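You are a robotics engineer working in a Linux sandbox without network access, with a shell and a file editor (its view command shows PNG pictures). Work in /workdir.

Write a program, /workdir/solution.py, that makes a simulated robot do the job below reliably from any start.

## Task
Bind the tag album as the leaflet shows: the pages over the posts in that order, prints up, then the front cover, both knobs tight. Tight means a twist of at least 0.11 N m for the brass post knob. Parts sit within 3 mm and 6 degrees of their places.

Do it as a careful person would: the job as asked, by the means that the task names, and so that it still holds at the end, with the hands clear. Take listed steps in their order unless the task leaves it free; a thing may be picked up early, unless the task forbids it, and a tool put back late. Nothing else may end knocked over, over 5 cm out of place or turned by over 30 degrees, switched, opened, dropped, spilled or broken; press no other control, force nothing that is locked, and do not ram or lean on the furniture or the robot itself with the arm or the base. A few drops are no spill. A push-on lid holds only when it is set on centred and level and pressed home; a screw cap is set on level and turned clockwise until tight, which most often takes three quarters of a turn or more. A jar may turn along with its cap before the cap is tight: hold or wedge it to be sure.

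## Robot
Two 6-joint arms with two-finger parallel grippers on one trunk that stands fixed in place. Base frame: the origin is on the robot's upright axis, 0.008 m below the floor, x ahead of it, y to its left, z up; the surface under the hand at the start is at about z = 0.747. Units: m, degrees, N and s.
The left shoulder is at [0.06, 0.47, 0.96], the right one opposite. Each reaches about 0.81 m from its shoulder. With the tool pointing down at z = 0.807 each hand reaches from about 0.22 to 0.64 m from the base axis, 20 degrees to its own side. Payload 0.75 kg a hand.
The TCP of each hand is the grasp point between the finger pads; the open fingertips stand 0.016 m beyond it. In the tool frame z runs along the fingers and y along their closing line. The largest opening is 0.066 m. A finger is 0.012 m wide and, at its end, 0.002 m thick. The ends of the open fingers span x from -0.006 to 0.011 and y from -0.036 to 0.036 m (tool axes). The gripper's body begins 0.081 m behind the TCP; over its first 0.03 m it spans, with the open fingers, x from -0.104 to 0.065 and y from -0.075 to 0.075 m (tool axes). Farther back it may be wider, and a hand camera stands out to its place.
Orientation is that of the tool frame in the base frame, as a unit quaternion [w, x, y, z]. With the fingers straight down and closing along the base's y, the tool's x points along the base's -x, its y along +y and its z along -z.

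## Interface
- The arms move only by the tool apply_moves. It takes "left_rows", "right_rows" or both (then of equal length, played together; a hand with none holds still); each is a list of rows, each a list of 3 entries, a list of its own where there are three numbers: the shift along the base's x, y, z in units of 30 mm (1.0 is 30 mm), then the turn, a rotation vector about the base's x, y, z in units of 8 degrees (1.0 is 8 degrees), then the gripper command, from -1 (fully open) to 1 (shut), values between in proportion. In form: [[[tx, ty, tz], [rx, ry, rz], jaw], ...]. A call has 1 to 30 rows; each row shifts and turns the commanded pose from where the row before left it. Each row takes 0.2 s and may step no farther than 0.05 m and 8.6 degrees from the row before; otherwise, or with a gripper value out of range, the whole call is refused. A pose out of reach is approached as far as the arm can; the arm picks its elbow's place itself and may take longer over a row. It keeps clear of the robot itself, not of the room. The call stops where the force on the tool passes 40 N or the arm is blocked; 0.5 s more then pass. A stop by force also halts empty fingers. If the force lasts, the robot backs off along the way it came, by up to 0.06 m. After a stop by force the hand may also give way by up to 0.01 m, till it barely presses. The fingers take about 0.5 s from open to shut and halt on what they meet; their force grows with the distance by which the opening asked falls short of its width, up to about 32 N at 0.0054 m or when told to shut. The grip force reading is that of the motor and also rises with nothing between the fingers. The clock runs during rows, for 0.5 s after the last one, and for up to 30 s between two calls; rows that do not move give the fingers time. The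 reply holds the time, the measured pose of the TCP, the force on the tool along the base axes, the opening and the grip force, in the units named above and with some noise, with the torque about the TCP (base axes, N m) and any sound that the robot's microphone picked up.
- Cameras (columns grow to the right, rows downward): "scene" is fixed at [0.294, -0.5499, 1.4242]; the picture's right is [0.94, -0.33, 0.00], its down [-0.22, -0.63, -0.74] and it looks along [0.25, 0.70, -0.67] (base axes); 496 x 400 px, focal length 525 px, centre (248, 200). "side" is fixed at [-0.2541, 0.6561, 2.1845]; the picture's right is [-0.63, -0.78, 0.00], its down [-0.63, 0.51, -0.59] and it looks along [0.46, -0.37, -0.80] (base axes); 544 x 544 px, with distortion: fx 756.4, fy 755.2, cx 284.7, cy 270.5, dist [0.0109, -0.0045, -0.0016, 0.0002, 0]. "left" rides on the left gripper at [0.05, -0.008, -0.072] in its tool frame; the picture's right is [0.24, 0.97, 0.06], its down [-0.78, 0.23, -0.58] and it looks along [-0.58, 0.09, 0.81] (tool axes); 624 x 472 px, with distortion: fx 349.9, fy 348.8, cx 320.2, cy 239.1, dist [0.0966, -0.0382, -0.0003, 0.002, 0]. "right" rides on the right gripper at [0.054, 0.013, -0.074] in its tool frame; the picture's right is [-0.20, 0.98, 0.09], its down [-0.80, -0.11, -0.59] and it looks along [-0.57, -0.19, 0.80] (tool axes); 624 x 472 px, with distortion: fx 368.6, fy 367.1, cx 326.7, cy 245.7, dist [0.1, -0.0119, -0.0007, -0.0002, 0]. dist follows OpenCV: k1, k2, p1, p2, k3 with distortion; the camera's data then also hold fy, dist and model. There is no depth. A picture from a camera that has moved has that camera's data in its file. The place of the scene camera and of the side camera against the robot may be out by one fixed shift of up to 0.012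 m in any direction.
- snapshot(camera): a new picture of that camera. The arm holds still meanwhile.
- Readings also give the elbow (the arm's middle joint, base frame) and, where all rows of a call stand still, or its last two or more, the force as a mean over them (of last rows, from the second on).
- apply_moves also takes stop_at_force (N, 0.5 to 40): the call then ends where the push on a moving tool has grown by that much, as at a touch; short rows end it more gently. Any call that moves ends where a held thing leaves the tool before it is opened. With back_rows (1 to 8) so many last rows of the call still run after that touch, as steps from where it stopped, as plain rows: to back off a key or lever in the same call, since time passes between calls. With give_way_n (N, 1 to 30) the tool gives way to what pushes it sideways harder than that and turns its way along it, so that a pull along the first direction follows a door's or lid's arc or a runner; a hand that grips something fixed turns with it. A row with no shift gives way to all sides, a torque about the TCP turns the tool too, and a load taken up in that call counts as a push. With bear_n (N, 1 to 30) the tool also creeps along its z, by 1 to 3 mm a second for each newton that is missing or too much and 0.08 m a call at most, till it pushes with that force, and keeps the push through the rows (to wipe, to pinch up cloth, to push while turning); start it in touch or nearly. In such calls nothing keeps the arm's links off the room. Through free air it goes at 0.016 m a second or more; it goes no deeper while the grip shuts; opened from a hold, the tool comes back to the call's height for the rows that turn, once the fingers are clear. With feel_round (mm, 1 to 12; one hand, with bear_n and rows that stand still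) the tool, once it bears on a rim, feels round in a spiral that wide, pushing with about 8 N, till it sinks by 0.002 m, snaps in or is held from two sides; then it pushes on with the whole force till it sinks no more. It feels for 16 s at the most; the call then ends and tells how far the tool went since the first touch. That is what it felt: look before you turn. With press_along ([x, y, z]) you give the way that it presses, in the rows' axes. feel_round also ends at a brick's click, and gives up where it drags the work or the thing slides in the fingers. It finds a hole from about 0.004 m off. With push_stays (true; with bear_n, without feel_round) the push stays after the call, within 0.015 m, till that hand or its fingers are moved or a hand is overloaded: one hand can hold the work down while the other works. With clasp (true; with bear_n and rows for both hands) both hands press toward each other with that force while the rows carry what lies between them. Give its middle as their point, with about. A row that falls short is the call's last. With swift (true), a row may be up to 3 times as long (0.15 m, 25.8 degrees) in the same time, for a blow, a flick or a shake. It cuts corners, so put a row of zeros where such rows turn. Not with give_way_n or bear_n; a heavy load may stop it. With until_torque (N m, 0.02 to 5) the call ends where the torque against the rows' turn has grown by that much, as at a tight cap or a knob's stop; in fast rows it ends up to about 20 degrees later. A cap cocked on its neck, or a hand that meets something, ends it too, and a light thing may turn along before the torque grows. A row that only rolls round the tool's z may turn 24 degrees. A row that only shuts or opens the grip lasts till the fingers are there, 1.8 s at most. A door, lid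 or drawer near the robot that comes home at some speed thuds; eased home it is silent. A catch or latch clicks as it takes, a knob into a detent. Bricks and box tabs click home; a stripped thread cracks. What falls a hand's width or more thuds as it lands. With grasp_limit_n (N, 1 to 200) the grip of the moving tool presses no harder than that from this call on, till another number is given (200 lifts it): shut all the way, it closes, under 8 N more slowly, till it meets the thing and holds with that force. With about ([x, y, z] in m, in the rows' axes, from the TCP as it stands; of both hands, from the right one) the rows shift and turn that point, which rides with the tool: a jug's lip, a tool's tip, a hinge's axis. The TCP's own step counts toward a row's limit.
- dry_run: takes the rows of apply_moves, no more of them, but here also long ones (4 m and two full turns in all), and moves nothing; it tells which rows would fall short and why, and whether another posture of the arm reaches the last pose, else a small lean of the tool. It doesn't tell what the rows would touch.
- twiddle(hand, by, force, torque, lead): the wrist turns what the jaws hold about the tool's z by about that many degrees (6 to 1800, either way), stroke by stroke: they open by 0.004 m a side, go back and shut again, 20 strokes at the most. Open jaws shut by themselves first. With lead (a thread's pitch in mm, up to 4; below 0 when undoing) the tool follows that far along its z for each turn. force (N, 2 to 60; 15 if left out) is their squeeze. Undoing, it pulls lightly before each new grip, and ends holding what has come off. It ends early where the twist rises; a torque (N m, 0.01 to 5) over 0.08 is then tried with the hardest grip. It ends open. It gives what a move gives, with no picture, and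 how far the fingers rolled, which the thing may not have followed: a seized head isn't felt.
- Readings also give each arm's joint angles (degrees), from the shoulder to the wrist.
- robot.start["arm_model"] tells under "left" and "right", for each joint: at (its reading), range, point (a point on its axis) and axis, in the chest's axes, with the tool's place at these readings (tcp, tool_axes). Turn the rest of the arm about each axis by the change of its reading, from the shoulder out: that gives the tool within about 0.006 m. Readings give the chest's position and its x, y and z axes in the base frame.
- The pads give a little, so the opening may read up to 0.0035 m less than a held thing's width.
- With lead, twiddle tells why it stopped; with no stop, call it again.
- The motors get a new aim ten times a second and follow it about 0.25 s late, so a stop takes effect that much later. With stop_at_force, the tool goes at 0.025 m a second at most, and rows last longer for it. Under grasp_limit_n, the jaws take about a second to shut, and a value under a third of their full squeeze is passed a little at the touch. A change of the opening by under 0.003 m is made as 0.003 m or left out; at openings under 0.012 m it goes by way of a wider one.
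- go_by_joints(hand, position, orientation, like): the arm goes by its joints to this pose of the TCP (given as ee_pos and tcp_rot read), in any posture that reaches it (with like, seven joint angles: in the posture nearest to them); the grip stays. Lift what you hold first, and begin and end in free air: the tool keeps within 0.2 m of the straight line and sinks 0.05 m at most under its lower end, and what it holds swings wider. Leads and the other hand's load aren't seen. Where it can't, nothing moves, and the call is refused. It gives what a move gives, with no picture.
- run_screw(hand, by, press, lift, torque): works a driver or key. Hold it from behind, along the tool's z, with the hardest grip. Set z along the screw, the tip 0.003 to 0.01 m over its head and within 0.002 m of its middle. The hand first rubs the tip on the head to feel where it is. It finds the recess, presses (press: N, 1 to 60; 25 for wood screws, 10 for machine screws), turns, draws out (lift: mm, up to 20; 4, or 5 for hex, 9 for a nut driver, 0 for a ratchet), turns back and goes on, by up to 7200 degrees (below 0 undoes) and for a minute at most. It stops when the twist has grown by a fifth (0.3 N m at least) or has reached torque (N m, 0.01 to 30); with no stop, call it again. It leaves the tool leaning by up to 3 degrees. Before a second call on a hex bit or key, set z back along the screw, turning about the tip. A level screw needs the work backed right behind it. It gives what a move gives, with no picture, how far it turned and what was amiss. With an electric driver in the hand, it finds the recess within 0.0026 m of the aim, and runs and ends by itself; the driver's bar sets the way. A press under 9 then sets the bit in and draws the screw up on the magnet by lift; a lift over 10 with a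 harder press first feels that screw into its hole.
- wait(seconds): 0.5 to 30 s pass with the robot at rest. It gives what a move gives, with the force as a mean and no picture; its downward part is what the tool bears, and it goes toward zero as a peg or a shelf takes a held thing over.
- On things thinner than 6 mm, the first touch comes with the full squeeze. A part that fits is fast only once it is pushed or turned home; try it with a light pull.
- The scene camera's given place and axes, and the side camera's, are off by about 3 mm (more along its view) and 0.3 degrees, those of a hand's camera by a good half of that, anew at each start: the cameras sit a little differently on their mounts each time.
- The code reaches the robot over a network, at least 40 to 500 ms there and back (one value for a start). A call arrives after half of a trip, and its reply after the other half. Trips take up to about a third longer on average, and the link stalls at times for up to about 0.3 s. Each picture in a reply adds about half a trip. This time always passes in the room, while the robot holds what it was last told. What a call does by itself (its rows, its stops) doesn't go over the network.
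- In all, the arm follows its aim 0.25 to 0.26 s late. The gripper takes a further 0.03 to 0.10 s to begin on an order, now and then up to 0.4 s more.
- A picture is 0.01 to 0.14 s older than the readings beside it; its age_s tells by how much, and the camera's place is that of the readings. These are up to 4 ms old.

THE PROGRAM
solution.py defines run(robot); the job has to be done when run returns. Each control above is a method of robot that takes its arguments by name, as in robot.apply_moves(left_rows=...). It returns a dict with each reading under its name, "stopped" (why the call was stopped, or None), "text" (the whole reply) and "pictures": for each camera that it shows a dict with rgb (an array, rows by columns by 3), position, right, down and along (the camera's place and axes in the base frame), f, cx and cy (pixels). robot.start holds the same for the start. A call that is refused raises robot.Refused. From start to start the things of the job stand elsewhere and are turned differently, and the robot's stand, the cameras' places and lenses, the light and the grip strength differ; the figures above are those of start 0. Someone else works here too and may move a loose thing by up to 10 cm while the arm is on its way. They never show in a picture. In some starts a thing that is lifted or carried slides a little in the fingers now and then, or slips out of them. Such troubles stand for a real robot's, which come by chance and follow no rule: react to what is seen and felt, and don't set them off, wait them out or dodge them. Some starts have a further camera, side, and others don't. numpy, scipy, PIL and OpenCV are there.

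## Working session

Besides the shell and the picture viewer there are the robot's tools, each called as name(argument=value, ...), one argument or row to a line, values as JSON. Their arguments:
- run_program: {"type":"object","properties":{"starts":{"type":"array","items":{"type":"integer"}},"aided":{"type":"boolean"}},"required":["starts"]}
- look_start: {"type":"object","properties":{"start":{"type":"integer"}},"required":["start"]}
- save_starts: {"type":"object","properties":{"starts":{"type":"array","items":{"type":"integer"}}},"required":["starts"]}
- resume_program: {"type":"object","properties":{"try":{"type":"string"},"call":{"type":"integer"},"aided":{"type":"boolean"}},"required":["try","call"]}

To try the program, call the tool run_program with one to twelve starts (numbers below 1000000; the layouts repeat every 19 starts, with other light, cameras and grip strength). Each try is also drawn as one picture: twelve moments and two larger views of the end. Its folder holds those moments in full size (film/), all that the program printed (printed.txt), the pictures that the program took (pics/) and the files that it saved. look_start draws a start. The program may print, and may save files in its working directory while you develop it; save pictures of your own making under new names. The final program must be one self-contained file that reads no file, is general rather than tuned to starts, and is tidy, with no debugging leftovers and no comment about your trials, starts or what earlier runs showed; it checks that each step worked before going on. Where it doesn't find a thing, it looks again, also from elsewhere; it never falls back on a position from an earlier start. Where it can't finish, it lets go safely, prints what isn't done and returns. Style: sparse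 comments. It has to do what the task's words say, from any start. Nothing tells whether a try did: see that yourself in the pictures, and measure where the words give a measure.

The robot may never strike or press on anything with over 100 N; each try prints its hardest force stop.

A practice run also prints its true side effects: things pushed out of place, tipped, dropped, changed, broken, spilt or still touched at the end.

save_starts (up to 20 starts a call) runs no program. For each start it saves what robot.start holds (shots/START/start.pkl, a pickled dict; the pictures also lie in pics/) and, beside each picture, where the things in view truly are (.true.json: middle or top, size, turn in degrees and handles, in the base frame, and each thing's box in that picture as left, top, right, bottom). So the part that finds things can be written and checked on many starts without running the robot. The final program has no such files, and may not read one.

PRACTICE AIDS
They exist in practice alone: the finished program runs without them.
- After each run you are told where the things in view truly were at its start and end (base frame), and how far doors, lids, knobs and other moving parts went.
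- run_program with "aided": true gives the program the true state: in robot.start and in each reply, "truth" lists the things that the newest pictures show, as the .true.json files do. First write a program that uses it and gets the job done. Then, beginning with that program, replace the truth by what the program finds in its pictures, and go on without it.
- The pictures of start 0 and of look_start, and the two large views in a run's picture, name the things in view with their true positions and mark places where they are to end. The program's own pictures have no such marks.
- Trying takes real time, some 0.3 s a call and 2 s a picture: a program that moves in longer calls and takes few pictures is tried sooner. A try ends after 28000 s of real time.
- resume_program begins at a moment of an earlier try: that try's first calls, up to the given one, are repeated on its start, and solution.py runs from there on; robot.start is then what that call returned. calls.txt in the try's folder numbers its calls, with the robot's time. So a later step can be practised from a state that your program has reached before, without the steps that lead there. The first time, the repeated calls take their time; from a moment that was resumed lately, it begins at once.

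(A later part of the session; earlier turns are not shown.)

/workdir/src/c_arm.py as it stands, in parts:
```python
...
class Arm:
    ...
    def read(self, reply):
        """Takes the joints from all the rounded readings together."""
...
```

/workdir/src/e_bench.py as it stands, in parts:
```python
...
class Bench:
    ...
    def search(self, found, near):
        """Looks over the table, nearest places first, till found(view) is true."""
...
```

```bash
cd /workdir; cat src/f_hands.py; cat dev/hooks.py dev/full.py dev/res.sh dev/show.py dev/lib.py
```

```text
# ---------------------------------------------------------------- taking and putting down

FIRM, HARDEST = 16, 200
NARROW = 36 * MM


def squared(held, axis):
    """A part's pose in the tool's frame once the jaws have centred it and closed along this axis of it."""
    R = np.zeros((3, 3))
    R[:, axis], R[:, 2] = Y * np.sign(held[1, axis]), unit(held[:3, 2] * [1, 0, 1])
    R[:, 1 - axis] = np.cross(R[:, 2], R[:, axis]) * (-1) ** axis
    return pose(R, held[:3, 3] * [1, 0, 1])


def tips_at(p, yaw=0.0, lean=0.0):
    return hand_pose(p, yaw, lean) @ shift(z=-TIP)


class Hands(Bench):
    def grasps(self, part, any_way=False):
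        """Hand poses in a part's frame, the easiest first. Flat parts are taken by their long edges."""
        depth = part.shape.thick * self.scale
        if part is self.knob:
            for lean, yaw in itertools.product(range(0, 47 if any_way else 1, 3), sorted(range(-165, 181, 15), key=abs)):
                yield tips_at(Z * (3.5 * MM + 0.05 * MM * lean - depth), yaw * DEG, lean * DEG)
            return
        offsets, skews = ((0, 18, -18, 33), (0, -7, 7, -13, 13)) if any_way else ((0,), (0,))
        options = itertools.product([*range(0, 47, 2), -10, -20, -30] if any_way else range(0, 13, 2), offsets, skews, (-1, 1))
        for lean, offset, skew, side in sorted(options, key=lambda option: np.abs(option) @ [1, 0.2, 0.3, 0]):
            yield tips_at([0, -side * offset * MM, -depth], (90 * side + skew) * DEG, lean * DEG)

    def opening(self, part):
        return NARROW if part is self.knob else OPEN

    def has_room(self, part, hand):
        """Whether the open fingers keep clear of the other things."""
        half = self.opening(part) / 2
        fingers = TIPS + np.outer((-half, half), Y)
        if any(norm(apply(hand, fingers) - apply(snag, fingers[0])).min() < 9 * MM for snag in part.snags):
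            return False
        ends = [(x, side * (half + y), TIP) for x in (-5 * MM, 5 * MM) for y in (-4 * MM, 2 * MM) for side in (-1, 1)]
        for other in self.others(part):
            P = apply(inv(other.T) @ hand, ends) / self.scale
            top = self.height() / self.scale * (other is self.album) - 1.5 * MM
            if np.any(np.all(np.abs(P[:, :2]) < other.shape.half, 1) & (P[:, 2] < top)):
                return False
            if other is self.album and norm(P[:, None, :2] - HOLES[:, :2]).min() < 12 * MM + (POST_H - top) / 4:
                return False
        return True

    def choose(self, part, goals, any_way=False):
        """The first grasp with which an arm reaches the part and all the poses of one of its goals."""
        if tilt_of(part.T) < 22 * DEG:
            for grasp, arm in itertools.product(self.grasps(part, any_way), self.nearest_arms(part.T)):
                if arm.can(part.T @ grasp) and self.has_room(part, part.T @ grasp):
                    for goal in goals(arm):
                        if all(arm.can(T @ grasp) for T in goal):
                            return arm, grasp, goal
        return None

    def lower(self, arm, T, point, within, hover):
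        """Brings a point of the tool to where a swing of the shoulder leads it to pose T."""
        arm.go(arm.above(T, point, hover), speed=0.5)
        arm.aim(T, point, within)

    def sink(self, arm, z, press=2 * MM):
        """Lowers the fingertips to this height; tells whether their lowest corner gets about there."""
        for more in (0, 2.5, 5):
            if arm.swing(TIPS, z - press - more * MM, True) < z + 1.4 * MM:
                break
        return arm.tips()[2] < z + 2.5 * MM + 5 * MM * abs(arm.at()[2, 0])

    def touch_down(self, arm, lowest):
        for z in np.linspace(arm.tips()[2], lowest, int(abs(arm.tips()[2] - lowest) / (16 * MM)) + 2)[1:]:
            if arm.swing(TIPS, z, True) > z + 8 * MM:
                break

    def in_hand(self, arm, view):
        """Measures the held part's pose in the tool's frame."""
        part, T, up = arm.load, arm.at() @ arm.held, 0
        if arm.width < 1.4 * part.shape.half[0] * self.scale:
            raise Trouble(f'{part.name} is not in the hand')
        if part is self.knob:
            part.T = BrassFit([view], [KNOB.body * self.scale], T, slack(0.1, 0.1, 0.1, 0.1) + np.r_[X, 0, 0, 0] * 3 * MM).T
        else:
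            if part is not self.album:
                fit = self.track(view, part, T)
            elif self.stack:
                up = self.height()
                fit = self.track(view, self.stack[-1], T @ shift(z=up))
            else:
                fit = Fit(view, BACK, self.scene.seen(view, T), posts=POST_H)
            if not (fit and fit.good):
                return False
            part.T = self.scene.placed(view, fit) @ shift(z=-up)
        arm.held = inv(arm.at()) @ part.T
        return True

    def seize(self, arm, part, grasp):
        planned, small = part.T, part is self.knob
        arm.opening = self.opening(part)
        if small:
            self.inspect(arm, part, tips_at(part.T[:3, 3], heading(grasp) - np.copysign(100 * DEG, heading(grasp) + arm.sign)))
        self.inspect(arm, part, part.T @ grasp)
        if strays(planned, part.T, slack(10, 15, 5, 8)) or self.on_posts(part):
            raise Trouble(f'{part.name} has moved')
        arm.go(self.aloft(arm, part.T @ grasp))
        planned, pile = part.T, self.height() * (part is self.album)
        for _ in range(3):
            aimed = part.T
            self.lower(arm, raised(part.T @ grasp, pile), TIPS, *np.array((0.8, 18) if small else (1.2, 14)) * MM)
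            if not self.spot(part, arm.look()) or strays(planned, part.T, slack(9, 6, 7, 8)):
                raise Trouble(f'{part.name} has moved')
            if not strays(aimed, part.T, slack(1.2 if small else 2.5, 4, 4, 4)):
                break
        z = apply(part.T @ grasp, TIPS)[2]
        if pile and self.sink(arm, z + pile):
            arm.go(raised(part.T @ grasp, 3 * MM), speed=0.15, touching=True)
        if arm.tips()[2] > z + 25 * MM or not self.sink(arm, z, 0 if small else 2 * MM):
            part.snags.append(part.T @ grasp)
            raise Trouble(f'the fingers do not get down beside {part.name}')
        arm.grip(0, HARDEST if small else FIRM)
        part.sights, part.snags = [], []

    def take(self, arm, part, grasp):
        self.seize(arm, part, grasp)
        held, small = inv(arm.at()) @ part.T, part is self.knob
        arm.load, arm.held = part, squared(held @ flat((0, 0, 0), heading(grasp)), 1) if small else squared(held, 0)
        if small:
            self.in_hand(arm, arm.look())
        self.rise(arm, 0.3)

    def let_go(self, arm):
        part, arm.load = arm.load, None
        part.T = arm.at() @ arm.held
        arm.grip(self.opening(part))

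    def put(self, arm, T):
        """Sets the held part down on the table."""
        part = arm.load
        self.travel(arm, self.aloft(arm, T @ inv(arm.held)))
        self.in_hand(arm, arm.look())
        goal = T @ inv(arm.held)
        touch = max(apply(goal, TIPS)[2], self.table + 6 * MM * abs(goal[2, 0]) - MM)
        arm.go(arm.above(goal, TIPS, (self.clear(arm) - self.table) / 2), speed=0.4)
        self.touch_down(arm, touch - 6 * MM)
        z = T[2, 3] + min(arm.tips()[2] - touch, 2 * MM)
        arm.press(0)
        self.let_go(arm)
        part.T = flat(np.r_[part.T[:2, 3], z], yaw_of(part.T) * (part is not self.knob))

    def lying(self, part, places):
        """Poses of a part that lies at these places, lengthwise from the robot, the smaller turn first."""
        yaws = (0, 90, -90, 180) if part is self.knob else (90, -90)
        yaws = sorted(np.array(yaws) * DEG, key=lambda yaw: abs(wrap(yaw - yaw_of(part.T))))
        return [flat((x, y, self.table + part.shape.thick * self.scale), yaw) for x, y in places for yaw in yaws]

    def in_the_way(self, part, T):
        half = part.shape.half * self.scale + [16 * MM, 12 * MM]
        for other in self.others(part):
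            rim = outline(*np.outer(other.shape.half * self.scale, [-1, 1]).ravel(), 5 * MM)[1]
            if np.any(np.all(np.abs(apply(inv(T) @ other.T, rim)[:, :2]) < half, 1)):
                return other
        return None

    def free_places(self, arm, part):
        places = [(0.28, arm.sign * y) for y in (0.15, 0.22, 0.29, 0.36)]
        return [T for T in self.lying(part, places) if not self.in_the_way(part, T)]

    def carry(self, part, places):
        """Moves a part to one of the poses that places(arm, part) gives."""
        plan = self.choose(part, lambda arm: [[T] for T in places(arm, part)], any_way=True)
        if plan is None:
            self.drag(part)
            raise Trouble(f'{part.name} cannot be taken where it lies')
        arm, grasp, (goal,) = plan
        self.take(arm, part, grasp)
        self.put(arm, goal)

    def stroke(self, start, end, yaw):
        """Presses the fingertips on a point, and moves them from there to another."""
        for lean, arm in itertools.product((0, 10, 20, -30, 30, 40, 50), self.nearest_arms(shift(*start))):
            out = start - arm.shoulder
            way = yaw if lean == 0 else np.arctan2(out[1], out[0]) * (lean > 0)
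            A, B = tips_at(start, way, lean * DEG), tips_at(end - Z * 4 * MM, way, lean * DEG)
            if arm.can(A) and arm.can(B):
                arm.opening = 14 * MM
                self.travel(arm, self.aloft(arm, A))
                self.lower(arm, A, TIPS, 2 * MM, 14 * MM)
                arm.swing(TIPS, start[2] - 4 * MM, True)
                arm.follow([arm.solve(shift(*p - end) @ B, arm.q) for p in np.linspace(start, end, 10)], touching=True)
                self.rise(arm)
                arm.opening = OPEN
                return
        raise Trouble('a part is out of reach')

    def drag(self, part):
        """Draws a leaning, far or hemmed-in part into the open."""
        pile = Z * self.height() * (part is self.album)
        start = part.T[:3, 3]
        way = min((start - other.T[:3, 3] for other in self.others(part)), key=norm, default=X)
        if tilt_of(part.T) > 15 * DEG:
            way = part.T[:3, 2]
        elif norm(way) > 0.11 or start[0] < 0.27:
            way = [0.32, 0.8 * start[1], 0] - start
        end = np.r_[start[:2] + unit(way[:2]) * 45 * MM, self.table + part.shape.thick * self.scale]
        part.T, part.lost, part.snags = flat(end, yaw_of(part.T)), True, []
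        self.stroke(start + pile, end + pile, wrap(2 * np.arctan2(way[1], way[0])) / 2)


# ================================================================ development hooks
import pickle, time, traceback
np.set_printoptions(precision=2, suppress=True, linewidth=200)
LOG = []; NOTES = []; TRACE = open('trace.txt', 'w')
U = slack(1, 1, 1, 1)
class Spy:
    def __init__(s, robot):
        s.robot, s.start, s.Refused, s.n, s.last, s.truth = robot, robot.start, robot.Refused, 0, robot.start, []
        globals()['SPY'] = s
    def __getattr__(s, name):
        def call(**kw):
            r = getattr(s.robot, name)(**kw); s.n += 1
            if 'clock' in r and 'left_ee_pos' in r: s.last = r
            s.reply = r
            if name == 'snapshot': s.truth = r.get('truth') or []
            if name != 'snapshot': LOG.append(dict(kind=name, n=s.n, r={a: b for a, b in r.items() if a != 'pictures'}))
            if r.get('stopped') or 'sound' in r.get('text', ''): note('!!', str(r.get('stopped'))[:90], [l[:60] for l in r['text'].split('\n') if 'sound' in l])
            return r
        return call
def note(*a):
    t = f'{SPY.n} ' + ' '.join(map(str, a)); NOTES.append(t); print(t, file=TRACE, flush=True)
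def say(*a): print('  ', SPY.n, *a, file=TRACE, flush=True)
_look = Arm.look
def look(self, tag=None):
    v = _look(self)
    tag = tag or '/'.join([f.name for f in traceback.extract_stack() if f.name != 'wrapped'][-3:-1])
    pic = dict(self.robot.reply['pictures'][self.side]); pic['rgb'] = cv2.imencode('.png', pic['rgb'])[1]
    LOG.append(dict(kind='pic', n=self.robot.n, side=self.side, cam=self.side, tag=f'{self.robot.n} {tag}', q=self.q.copy(), T=v.T.copy(), hand=self.at(), eye=self.eye(), hidden=np.packbits(v.hidden), pic=pic, truth=self.robot.reply.get('truth'), width=self.width, held=self.held if self.load else None, album=None if JOB is None or JOB.album.T is None else JOB.album.T.copy()))
    return v
Arm.look = look; JOB = None
Arm.__getstate__ = lambda s: {k: v for k, v in s.__dict__.items() if k != 'robot'}
View.__getstate__ = lambda s: {k: v for k, v in s.__dict__.items() if k not in ('img', 'brass', 'rgb')}
def save(): pickle.dump(LOG, open('log.pkl', 'wb'))
def true(name): return [t for t in SPY.truth if name in t['name']]
def tr(name): return [(t['centre'], t.get('yaw'), t.get('tilt')) for t in true(name)]
def key(part): return part.name.split()[1]
def after(cls, name, f):
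    g = getattr(cls, name)
    def wrapped(self, *a, **k):
        n = SPY.n; r = g(self, *a, **k); f(self, r, SPY.n - n, *a, **k); return r
    setattr(cls, name, wrapped)
def P6(T): return f'{T[:3, 3] / MM} yaw {yaw_of(T) / DEG:.1f} tilt {tilt_of(T) / DEG:.1f}'
after(Arm, 'aim', lambda s, r, n, *a, **k: say('aim calls', n, r / [MM, MM, DEG]))
after(Arm, 'swing', lambda s, r, n, point, z, *a, **k: say('swing miss %.1f' % ((r - z) / MM), 'z %.1f' % (r / MM), *a))
after(Arm, 'roll', lambda s, r, n, *a, **k: say('roll q6 %.0f lag %.2f T %.2f' % (s.winding() / DEG, (s.command - s.q)[5] * s.spin / DEG, s.torque), s.tips() / MM, SPY.last[s.side + '_wrist_force'][2], s.width))
after(Bench, 'spot', lambda s, r, n, part, view: say('spot', view.arm.side, part.name, r and P6(part.T), tr(key(part))))
after(Hands, 'in_hand', lambda s, r, n, arm, view: say('in_hand', r, arm.width, arm.held[:3, 3] / MM, 'up', arm.held[:2, 2] / DEG, P6(arm.load.T), tr(key(arm.load))))
after(Job, 'see_posts', lambda s, r, n, *a: say('posts calls', n, P6(s.album.T), BrassFit.last, tr('back')))
after(Job, 'run_down', lambda s, r, n, arm, *a: say('twist %.3f idle %.3f' % (r[0], np.median(arm.idle_torques)), arm.side[0], 'cover %.1f' % ((s.album.T[2, 3] + s.height()) / MM)))
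after(Job, 'tighten', lambda s, r, n, arm, *a: note('twist %.3f' % r, arm.side[0], n, 'steps', SPY.last[arm.side + '_gripper_force']))
after(Job, 'holds', lambda s, r, *a: note('holds', r))
after(Job, 'start_thread', lambda s, r, n, arm, point, z: say('start', r, n, 'depth %.1f' % ((z - apply(arm.at(), point)[2]) / MM)))
after(BrassFit, '__init__', lambda s, *a, **k: setattr(BrassFit, 'last', (s.hits, round(float(s.share), 2), round(float(s.swell), 1))))
_learn = Arm.learn
def learn(s, before, way):
    LOG.append(dict(kind='learn', n=SPY.n, side=s.side, q=s.q.copy(), before=before.copy(), way=way.copy(), command=s.command.copy(), lag=s.lag.copy())); _learn(s, before, way); LOG[-1]['after'] = s.command.copy()
Arm.learn = learn
def peek(s, r, n, arm, *a):
    if SPY.start.get('truth'):
        arm.look('peek'); say('peek', tr('knob'), tr('back'), tr('front'))
after(Job, 'tighten', peek)
_init = Trouble.__init__
def init(s, *a):
    _init(s, *a)
    if 'a pose is out' not in a[0] or not any(f.name == 'can' for f in traceback.extract_stack()): note('TROUBLE', a[0][:70], [f.name for f in traceback.extract_stack() if f.name != 'wrapped'][-4:-1])
Trouble.__init__ = init
class _P(pickle.Pickler):
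    def persistent_id(s, o):
        for k in ('PAGE', 'FRONT', 'BACK', 'KNOB', 'Arm', 'Scene', 'Part', 'Job', 'Shape', 'Fit', 'View'):
            if o is globals().get(k, _P): return k
        if isinstance(o, Spy): return 'robot'
def keep(job, k):
    _P(open(f'state_{SPY.n}.pkl', 'wb')).dump((k, job))
def restore(path, robot):
    u = pickle.Unpickler(open(path, 'rb')); u.persistent_load = lambda k: robot if k == 'robot' else globals()[k]
    got = u.load(); k, job = got if isinstance(got, tuple) else (None, got)
    for arm in job.arms:
        arm.robot = robot
        if len(arm.lag) == 15:
            arm.lag = np.r_[arm.lag, FRICTION]; P = np.diag(np.r_[np.zeros(15), 0.2 * FRICTION] ** 2); P[:15, :15] = arm.lag_cov; arm.lag_cov = P; arm.bracing = False
        arm.spin = -arm.sign; arm.__dict__.setdefault('idle_torques', [0.03])
    return k, job
def drive(job, first=0, last=99):
    globals()['JOB'] = job; marks = []
    try:
        for k, (name, *step) in enumerate(job.steps()):
            if first <= k <= last:
                keep(job, k); print(f'== {k} {name} call {SPY.n} clock {SPY.last["clock"]}', file=TRACE); marks.append(SPY.n)
                job.attempt(*step)
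                if k == 0: note('cal', [np.round(a.offset / DEG, 1).tolist() for a in job.arms], 'misfit', np.percentile(job.scene.misfits, [50, 100]), len(job.scene.misfits), 's %.3f' % job.scale)
                if k == 1: note(''.join(key(p)[:2] for p in job.pages))
        note('DONE')
    except Trouble as e:
        note('GAVE UP', e)
    finally:
        save(); TRACE.flush(); print('marks', marks, 'clock', SPY.last['clock']); print('\n'.join(NOTES[:2] + NOTES[2:][-12:]))
TRIES = 6
def run(robot):
    drive(Job(Spy(robot)))
#!/bin/bash
# res.sh RUN CALL [LAST]: dev build that resumes from a kept state
cd /workdir; R=$(ls -d runs/$1* | head -1)
cat > dev/xr.py <<X
def run(robot):
    robot = Spy(robot); robot.n = $2
    k, job = restore('/workdir/$R/state_$2.pkl', robot)
    $4
    drive(job, k, ${3:-99})
X
dev/build.sh dev/xr.py
exec(open('/workdir/dev/lib.py').read())
A=pics(sys.argv[1]); want=eval(sys.argv[2]); w=int(sys.argv[3]) if len(sys.argv)>3 else 474
E=[e for e in A if e['n'] in want]
sheet([e['pic']['rgb'][:,:,::-1] for e in E],'/workdir/v/a.png',min(len(E),1900//w),(w,w*472//624),[e['tag'] for e in E])
for e in E:
    if len(sys.argv)>4: print(e['tag'],'tips',apply(e['hand'],Z*TIP)/MM,e['width'],[(t['name'][:10],t['centre'],t.get('yaw'),t.get('tilt')) for t in e['truth'] or [] if any(k in t['name'] for k in sys.argv[4:])])
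import pickle,sys,time,json,glob
sys.path.insert(0,'/workdir/dev')
from sheet import sheet
for _f in sorted(glob.glob('/workdir/src/[a-z]_*.py')): exec(compile(open(_f).read(),_f,'exec'))
np.set_printoptions(precision=2,suppress=True,linewidth=220)
U=slack(1,1,1,1)
def draw(im,view,T,P,col=(0,255,255),k=1):
    for u in (view.pix(apply(T,P))+.5)*k-.5:
        if np.abs(u).max()<5000: cv2.circle(im,tuple(np.rint(u*16).astype(int)),12,col,-1,cv2.LINE_AA,4)
def truth(s):
    T={}
    for f in glob.glob(f'/workdir/shots/{s}/pics/*.true.json'):
        for t in json.load(open(f))['things']: T[(t['name'],tuple(t['centre']))]=t
    return list(T.values())
def rundir(run): return glob.glob(f'/workdir/runs/{run}*')[0]
def pics(run):
    E=[e for e in pickle.load(open(rundir(run)+'/log.pkl','rb')) if e['kind']=='pic']
    for e in E:
        if e['pic']['rgb'].ndim<3: e['pic']['rgb']=cv2.imdecode(e['pic']['rgb'],1)
    return E
def view_of(e,job=None):
    v=View(e['pic'])
    if 'T' in e: v.T=e['T']; v.hidden=np.unpackbits(e['hidden'])[:v.hidden.size].reshape(v.hidden.shape).copy()
    if job: v.arm=job.arms[e['side']=='right']
    return v
def restore(path):
    u=pickle.Unpickler(open(path,'rb')); u.persistent_load=lambda k:None if k=='robot' else globals()[k]
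    g=u.load(); return g[1] if isinstance(g,tuple) else g
def state(run,n):
    S=[(int(f.split('_')[-1][:-4]),f) for f in glob.glob(rundir(run)+'/state_[0-9]*.pkl')]
    return restore(max(s for s in S if s[0]<=n)[1])
def P6(T): return f'{T[:3, 3] / MM} yaw {yaw_of(T) / DEG:.1f} tilt {tilt_of(T) / DEG:.1f}'
```

```bash
cd /workdir; for r in 036_start1011; do awk '$1>=310 && $1<=420' runs/$r/trace.txt | cut -c1-190; done
```

```text
   310 spot left the front cover [304.8    0.37 779.35] yaw 90.7 tilt 0.0 []
   312 spot left the back cover [304.93   0.41 744.44] yaw 90.7 tilt 0.0 []
   314 aim calls 0 [-0.67 -0.19 -0.14]
   315 spot left the back cover [305.06   0.58 744.36] yaw 90.7 tilt 0.0 []
   316 swing miss 2.0 z 774.4 True
   318 swing miss 1.8 z 739.3 True
   322 in_hand True 0.0538 [-2.15 -0.77 10.76] up [-0.27  0.27] [288.35   1.09 757.8 ] yaw 0.2 tilt 0.3 []
   324 swing miss 5.7 z 739.4 True
   329 spot right the back cover [290.57  -1.15 744.77] yaw -0.1 tilt 0.0 []
   331 spot right a knob [ 588.71 -331.16  757.74] yaw 0.0 tilt 0.0 []
   333 spot right a knob [ 587.21 -329.91  760.45] yaw 0.0 tilt 0.0 []
   335 spot right a knob [ 587.31 -329.93  760.41] yaw 0.0 tilt 0.0 []
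   338 aim calls 1 [-0.58 -0.27  0.39]
   339 spot right a knob [ 586.97 -329.71  760.28] yaw 0.0 tilt 0.0 []
   340 swing miss 1.2 z 751.4 True
   342 in_hand True 0.0155 [1.83 0.   7.13] up [-0. -0.] [ 587.44 -329.12  760.31] yaw -0.3 tilt 0.5 []
   346 in_hand True 0.0155 [1.66 0.01 7.12] up [-0. -0.] [265.31  22.18 815.  ] yaw -142.5 tilt 0.1 []
   346 posts calls 3 [291.19  -1.3  744.78] yaw -0.2 tilt 0.0 (array([34]), 0.71, 0.3) []
   347 aim calls 0 [-0.07  1.12  0.12]
   348 swing miss -1.4 z 790.4
   350 aim calls 2 [-0.14 -0.31  0.11]
   351 in_hand True 0.0155 [1.62 0.01 7.12] up [-0. -0.] [273.69  30.55 807.34] yaw -142.8 tilt 0.3 []
   352 swing miss 6.0 z 787.8 True
   353 swing miss 4.9 z 787.8 True 0.0012
   355 roll q6 149 lag 0.49 T 0.04 [278.46  33.52 792.06] 6.2 0.0155
   356 roll q6 -149 lag -0.88 T 0.00 [270.4   36.96 791.9 ] 6.9 0.0155
   357 swing miss 5.0 z 786.9 True
   358 swing miss 4.3 z 787.2 True 0.0017
   360 roll q6 149 lag 0.62 T 0.01 [276.34  40.37 790.91] 6.3 0.0155
   361 roll q6 -149 lag -0.78 T -0.04 [268.67  45.65 791.46] 6.2 0.0155
   362 swing miss 4.9 z 786.8 True
   363 swing miss 4.0 z 786.9 True 0.0022
   365 roll q6 149 lag 0.40 T 0.02 [273.71  50.17 791.2 ] 6.4 0.0155
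   367 swing miss -4.1 z 793.5 True
368 holds True
   368 start True 17 depth -1.3
   369 swing miss 4.0 z 786.9 True
   374 spot right the back cover [281.68  18.29 745.08] yaw -4.5 tilt 0.0 []
   376 spot right the back cover [281.61  18.67 744.87] yaw -4.4 tilt 0.0 []
   378 aim calls 0 [-0.33 -0.36 -0.02]
   379 spot right the back cover [281.87  19.02 744.83] yaw -4.4 tilt 0.0 []
   380 swing miss -1.3 z 776.3 True
   382 swing miss -0.5 z 742.4 True
   385 spot left the back cover [280.6   21.31 744.98] yaw -5.8 tilt 0.0 []
   386 aim calls 0 [-0.59  0.41 -0.03]
   387 roll q6 -149 lag -0.57 T -0.01 [268.89  50.1  800.45] -0.5 0.0353
   392 aim calls 4 [ 0.01 -0.56 -0.25]
   393 swing miss -1.6 z 789.2
   394 swing miss 0.1 z 785.9 True
   396 aim calls 1 [-0.29 -0.14 -0.07]
   397 swing miss 1.1 z 792.0
   398 swing miss -0.7 z 785.1 True
399 TROUBLE the knob is not on its post ['attempt', 'fasten', 'grip_knob']
   407 spot right the back cover [280.6   20.93 744.57] yaw -5.2 tilt 0.0 []
   409 spot right the back cover [280.2   20.36 744.96] yaw -5.1 tilt 0.0 []
   411 aim calls 0 [-0.55 -0.7   0.18]
   412 spot right the back cover [280.38  20.78 745.26] yaw -5.0 tilt 0.0 []
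   413 swing miss -1.4 z 776.7 True
   415 swing miss -0.6 z 742.6 True
   418 spot left the back cover [277.55  22.48 744.4 ] yaw -6.8 tilt 0.0 []
   419 aim calls 0 [-0.65  0.91  0.39]
   420 roll q6 -150 lag -0.66 T 0.04 [266.23  50.27 799.17] 3.0 0.036
```

```bash
cd /workdir; python3 dev/show.py 036_start1011 "range(335,385)" 474
```

```text
(no output)
```

View /workdir/v/a.png

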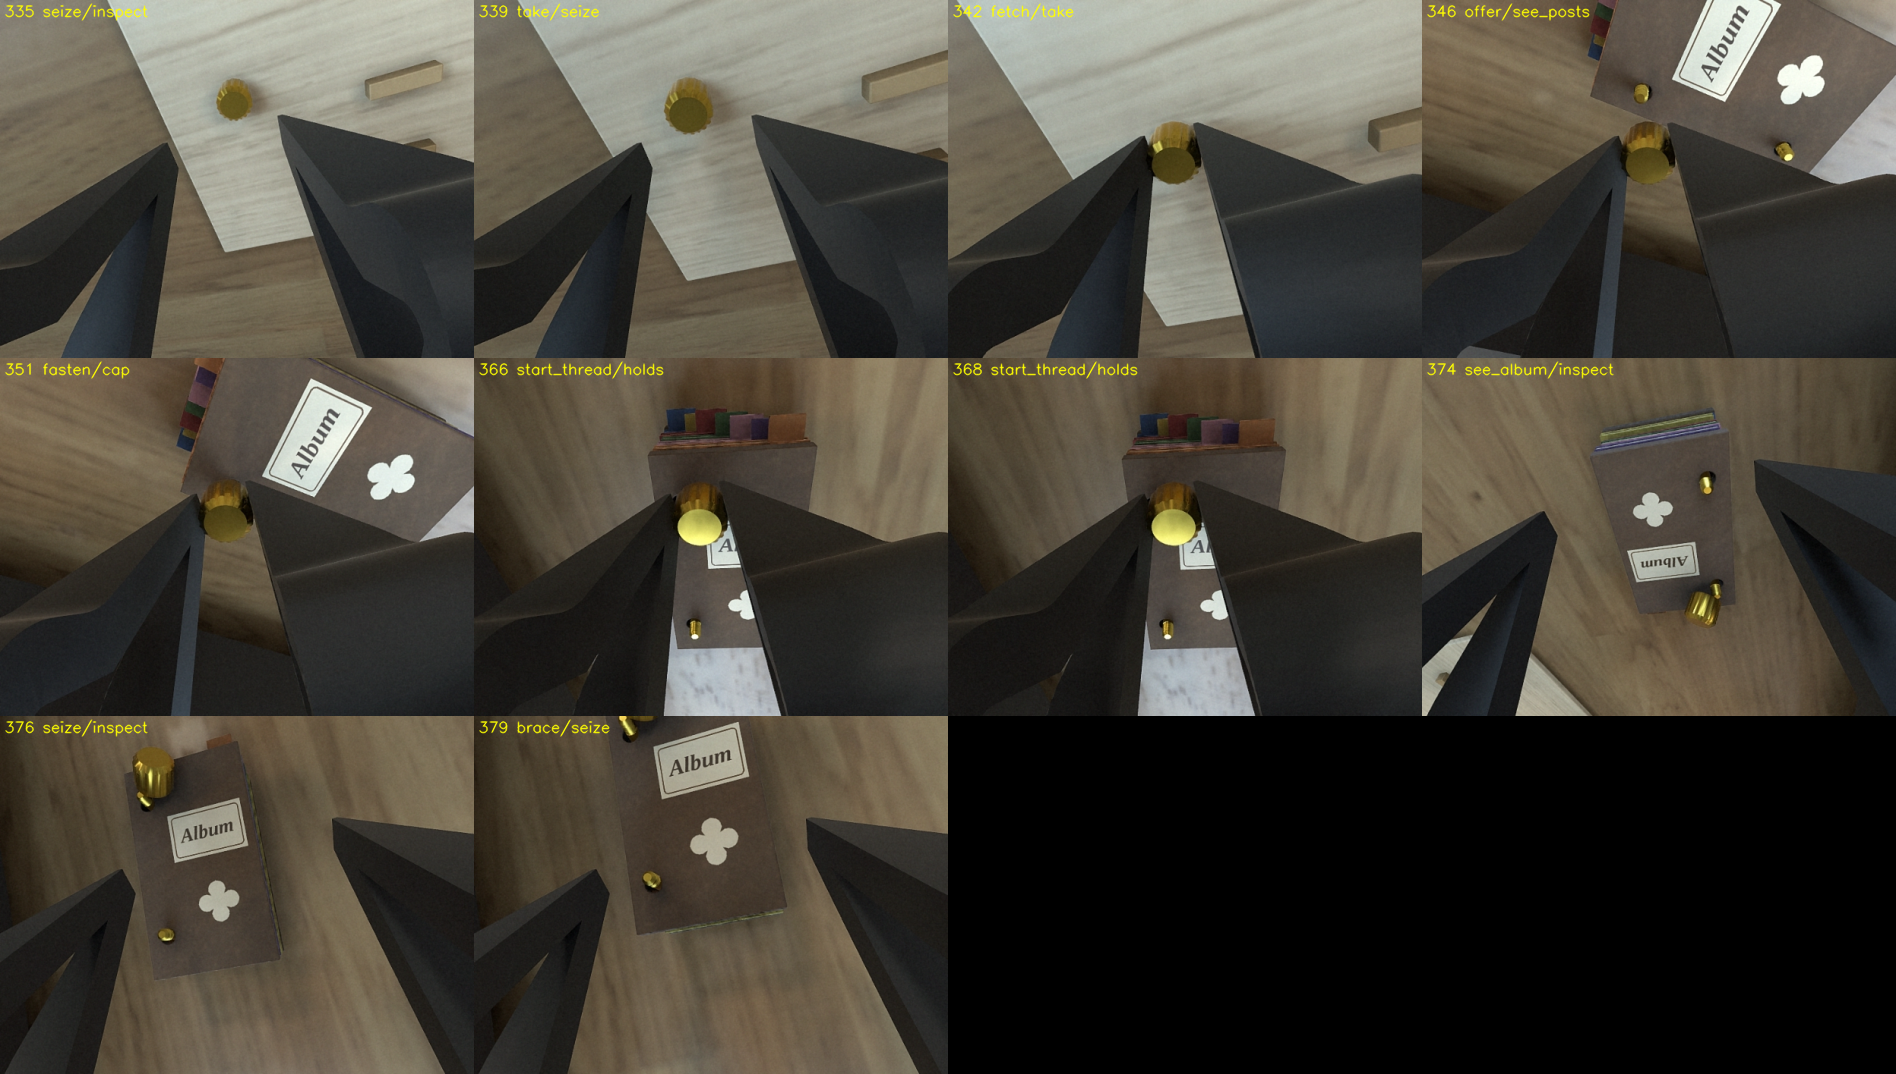

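```bash
cd /workdir; cat > dev/t60.py <<'X'
import glob,re,sys
for f in sorted(glob.glob('/workdir/runs/0[23][0-9]*/trace.txt'))+sorted(glob.glob('/workdir/runs/0[4-9][0-9]*/trace.txt')):
    if f.split('/')[-2][:3]<sys.argv[1]: continue
    L=open(f).read().split('\n')
    for i,l in enumerate(L):
        if ' start True' in l or ' start False' in l:
            j=i
            while 'posts calls' not in L[j]: j-=1
            seg=L[j:i+1]
            out=[]
            for s in seg:
                w=s.split()
                if 'posts calls' in s: out.append(w[0]+' '+s[s.index('(array'):s.rindex(')')+1])
                elif 'swing miss' in s: out.append('z'+w[5])
                elif 'roll' in s: out.append('R'+re.search(r'\[.*?\]',s).group(0).replace('  ',' '))
                elif 'in_hand' in s: out.append('held'+re.search(r'\[.*?\]',s).group(0).replace('  ',' '))
                elif 'aim' in s: out.append('a'+re.search(r'\[.*?\]',s).group(0).replace('  ',' '))
                else: out.append(' '.join(w[1:]))
            print(f.split('/')[-2],*out)
X
python3 dev/t60.py 034
```

```text
034_start13 337 (array([35]), 0.73, 0.2) [([0.289, -0.002, 0.773], 0.0, 0) a[ 0.7  0.54 -0.08] z799.4 a[ 0.49 -0.2 -0.11] held[ 0.2 -0.03 6.03] z793.0 R[272.03 30.04 795.96] held[-0.04 -0.02 6.03] start True 4 depth 5.3
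034_start13 576 (array([33]), 0.69, 0.2) [([0.288, -0.002, 0.773], -1.0, 0) a[ 0.76 -0.56 0.26] z799.9 a[ 0.59 -0.06 0.19] held[ 1.26 -0.04 4.03] z796.8 z796.8 R[266.55 -35.8 794.61] held[ 0.86 -0.04 4.03] start True 5 depth 4.1
034_start15 345 (array([36]), 0.75, 0.5) [([0.288, 0.001, 0.761], -1.0, 0) a[-0.98 -0.72 0.08] z791.3 a[-0.48 -0.35 0.1 ] held[0.23 0.01 4. ] z784.7 z784.3 R[273.13 38.79 786.2 ] R[273.79 39.08 786.72] z784.1 z784.1 R[274.2  40.87 786.17] R[275.16 41.41 786.18] z783.6 R[274.92 41.74 785.54] held[0.11 0.02 4. ] start True 14 depth 3.5
034_start15 594 (array([35]), 0.73, 0.3) [([0.292, 0.007, 0.761], -1.0, 0) a[-0.87 0.13 0.37] z790.7 a[ 0.46 0.16 -0.06] held[0.88 0.02 4.56] z784.2 z784.3 R[276.91 -21.95 786.73] R[276.33 -21.4 786.71] z783.4 R[277.71 -20.03 786.14] held[0.63 0.03 4.56] start True 9 depth 3.5
035_start1004 372 (array([34]), 0.71, 0.3) a[-0.36 -1.35 0.17] z801.0 a[-0.27 -0.04 0.08] held[-0.05 0.01 3.51] z791.8 R[271.44 32.05 793.12] held[0.58 0.02 3.52] start True 4 depth 5.0
035_start1004 633 (array([36]), 0.75, 0.2) a[-1.01 -0.63 -0.05] z797.0 a[ 0.15 -0.25 -0.01] held[1.22 0.  3.09] z791.9 z791.6 R[268.83 -32.5 792.73] held[1.15 0.01 3.09] start True 5 depth 2.9
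035_start1005 458 (array([32]), 0.67, 0.1) a[-0.25 -0.45 0.01] z795.1 a[-0.05 -0.16 0. ] held[ 0.54 -0.01 2.4 ] z785.7 R[271.33 32.52 784.18] held[-0.28 -0.01 2.39] z784.5 holds True start True 7 depth 5.4
035_start1005 679 (array([34]), 0.71, 0.2) a[-0.53 -0.27 -0.11] z795.1 a[ 0.33 -0.45 0.01] held[ 0.36 -0.  4.4 ] z785.8 R[268.52 -27.65 786.48] held[0.3 0.  4.41] start True 4 depth 5.3
035_start1006 363 (array([43]), 0.9, 0.4) a[-0.28 1.12 0.14] z788.5 a[0.16 0.09 0.17] held[0.26 0.02 4.87] z780.0 R[270.12 37.32 782.98] held[0.72 0.03 4.88] start True 4 depth 5.0
035_start1006 587 (array([40]), 0.83, 0.1) a[ 0.31 0.26 -0.05] z787.7 a[ 0.19 0.21 -0.11] held[1.2 0.03 3.9 ] z780.6 R[268.18 -31.34 782.26] held[1.52 0.04 3.9 ] start True 4 depth 4.6
035_start1007 323 (array([35]), 0.73, 0.3) a[ 0.25 0.25 -0.17] z800.4 a[ 0.39 0.4 -0.18] held[0.83 0.  5.19] z792.6 R[272.77 29.13 794.51] held[0.94 0.01 5.18] start True 4 depth 6.4
035_start1007 564 (array([34]), 0.71, 0.1) a[-0.34 -0.02 -0.08] z803.3 a[-0.23 -0.  -0.08] held[-1.03 0.01 4.48] z792.4 R[271.43 -29.56 793.69] held[-1.02 0.01 4.48] start True 4 depth 6.3
036_start1008 412 (array([37]), 0.77, 0.5) a[ 0.07 -0.66 -0.12] z791.7 a[-0.14 -0.53 -0.14] held[1.43 0.03 6.5 ] z785.8 z786.0 R[271.9  32.04 788.71] R[271.45 32.49 788.9 ] z784.8 z784.2 R[272.72 33.57 787.32] held[-0.52 0.03 6.52] z789.6 holds True start True 13 depth 1.7
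036_start1008 950 (array([35]), 0.73, 0.4) a[-0.71 0.08 0.33] z791.5 a[-0.47 0.34 0.19] held[-0.75 0.03 3.79] z784.4 R[265.92 -22.23 784.96] held[-0.87 0.03 3.79] start True 4 depth 3.7
036_start1009 303 (array([34]), 0.71, 0.0) a[-1.1  0.4  0.06] z795.4 a[-0.32 0.19 0.13] held[-0.62 0.04 4.34] z792.2 z792.2 R[274.95 32.4 794.46] R[267.61 35.89 794.33] z791.4 z791.1 R[273.18 35.09 794.13] R[266.69 37.24 793.59] z790.7 z790.9 R[270.22 40.26 793.82] z799.1 holds False start False 17 depth -3.6
036_start1009 350 (array([33]), 0.69, 0.2) a[-0.82 0.62 -0.13] z798.2 a[-0.23 -0.25 -0.19] held[1.13 0.03 4.38] z788.7 R[268.09 36.62 790.52] held[1.43 0.04 4.38] start True 4 depth 5.3
036_start1009 551 (array([40]), 0.83, -0.0) a[-0.28 0.29 -0.25] z796.7 a[-0.53 -0.13 -0.27] held[-1.29 0.03 3.21] z792.1 z792.0 R[267.92 -25.45 793.44] R[260.05 -21.61 792.95] z791.1 z791.2 R[266.23 -23.12 792.62] R[256.63 -20.77 791.75] z789.9 z789.9 R[260.23 -22.07 792.74] z799.5 holds True start True 17 depth -5.1
036_start1011 346 (array([34]), 0.71, 0.3) a[-0.07 1.12 0.12] z790.4 a[-0.14 -0.31 0.11] held[1.62 0.01 7.12] z787.8 z787.8 R[278.46 33.52 792.06] R[270.4  36.96 791.9 ] z786.9 z787.2 R[276.34 40.37 790.91] R[268.67 45.65 791.46] z786.8 z786.9 R[273.71 50.17 791.2 ] z793.5 holds True start True 17 depth -1.3
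036_start1012 360 (array([30]), 0.62, 0.2) a[-0.84 0.16 -0.06] z801.0 a[-0.26 -0.06 -0.01] held[ 0.03 -0.03 3.69] z797.5 z797.4 R[274.18 34.82 799.81] R[269.66 38.5 799.33] z796.9 z797.0 R[275.66 38.56 799.18] R[268.67 40.88 799.35] z796.8 z796.4 R[276.35 41.2 798.31] z802.5 holds False start False 17 depth -3.1
036_start1012 408 (array([31]), 0.65, 0.4) a[-1.  -0.38 0.07] z801.5 a[ 0.62 0.17 -0.22] held[-0.33 -0.03 5.19] z798.2 z798.3 R[276.55 41.27 801.95] R[267.32 46.47 801.33] z797.6 z797.5 R[274.4  47.68 801.85] R[266.51 49.07 798.34] z794.5 R[267.83 49.73 793.11] held[-0.54 -0.02 5.19] start True 14 depth 8.4
036_start1012 477 (array([36]), 0.75, 0.1) a[-0.71 -0.04 -0.29] z803.6 a[-0.43 0.05 0.02] held[-1.69 -0.04 3.93] z797.9 z797.5 R[282.62 42.71 799.83] R[273.59 48.3 799.54] z797.0 z797.1 R[279.66 45.58 799.21] R[270.99 47.59 797.83] z795.2 R[277.32 45.37 798.09] z804.7 holds False start False 16 depth -4.4
036_start1012 524 (array([34]), 0.71, 0.3) a[-0.81 -0.48 0.07] z802.5 a[-0.34 -0.33 0.04] held[-0.52 -0.05 5.2 ] z797.2 z794.4 R[272.44 45.77 797.43] held[-0.57 -0.05 5.2 ] start True 5 depth 4.4
036_start1012 756 (array([32]), 0.67, 0.1) a[ 0.63 -0.61 -0.17] z801.5 a[-0.52 -0.36 0.21] held[ 0.87 -0.01 4.75] z798.7 z798.8 R[268.25 -19.82 802.36] R[267.2 -20.12 802.04] z798.5 z798.0 R[267.9 -16.95 794.79] held[ 0.31 -0.01 4.75] start True 10 depth 7.3
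036_start1012 843 (array([41]), 0.85, -0.2) a[0.3 0.36 0.04] z803.2 a[-0.01 0.15 0.02] held[-1.94 -0.01 3.98] z801.0 z800.6 R[251.56 -43.82 799.95] R[249.55 -43.68 797.69] z793.5 R[252.1 -44.72 794.47] held[-0.71 -0.01 3.98] z800.2 holds False start False 12 depth 0.6
036_start1012 909 (array([39]), 0.81, -0.2) a[0.77 0.5 0.13] z803.1 a[ 0.48 0.07 -0.06] held[-1.36 -0.01 2.87] z799.4 z799.3 R[276.73 -31.84 794.99] held[-1.81 -0.  2.86] start True 5 depth 5.3
```

```bash
cd /workdir; python3 dev/show.py 036_start1009 "range(545,600)" 474; cp v/a.png v/b.png;  python3 dev/show.py 036_start1012 "list(range(356,460))+list(range(750,800))" 380
```

```text
(no output)
```

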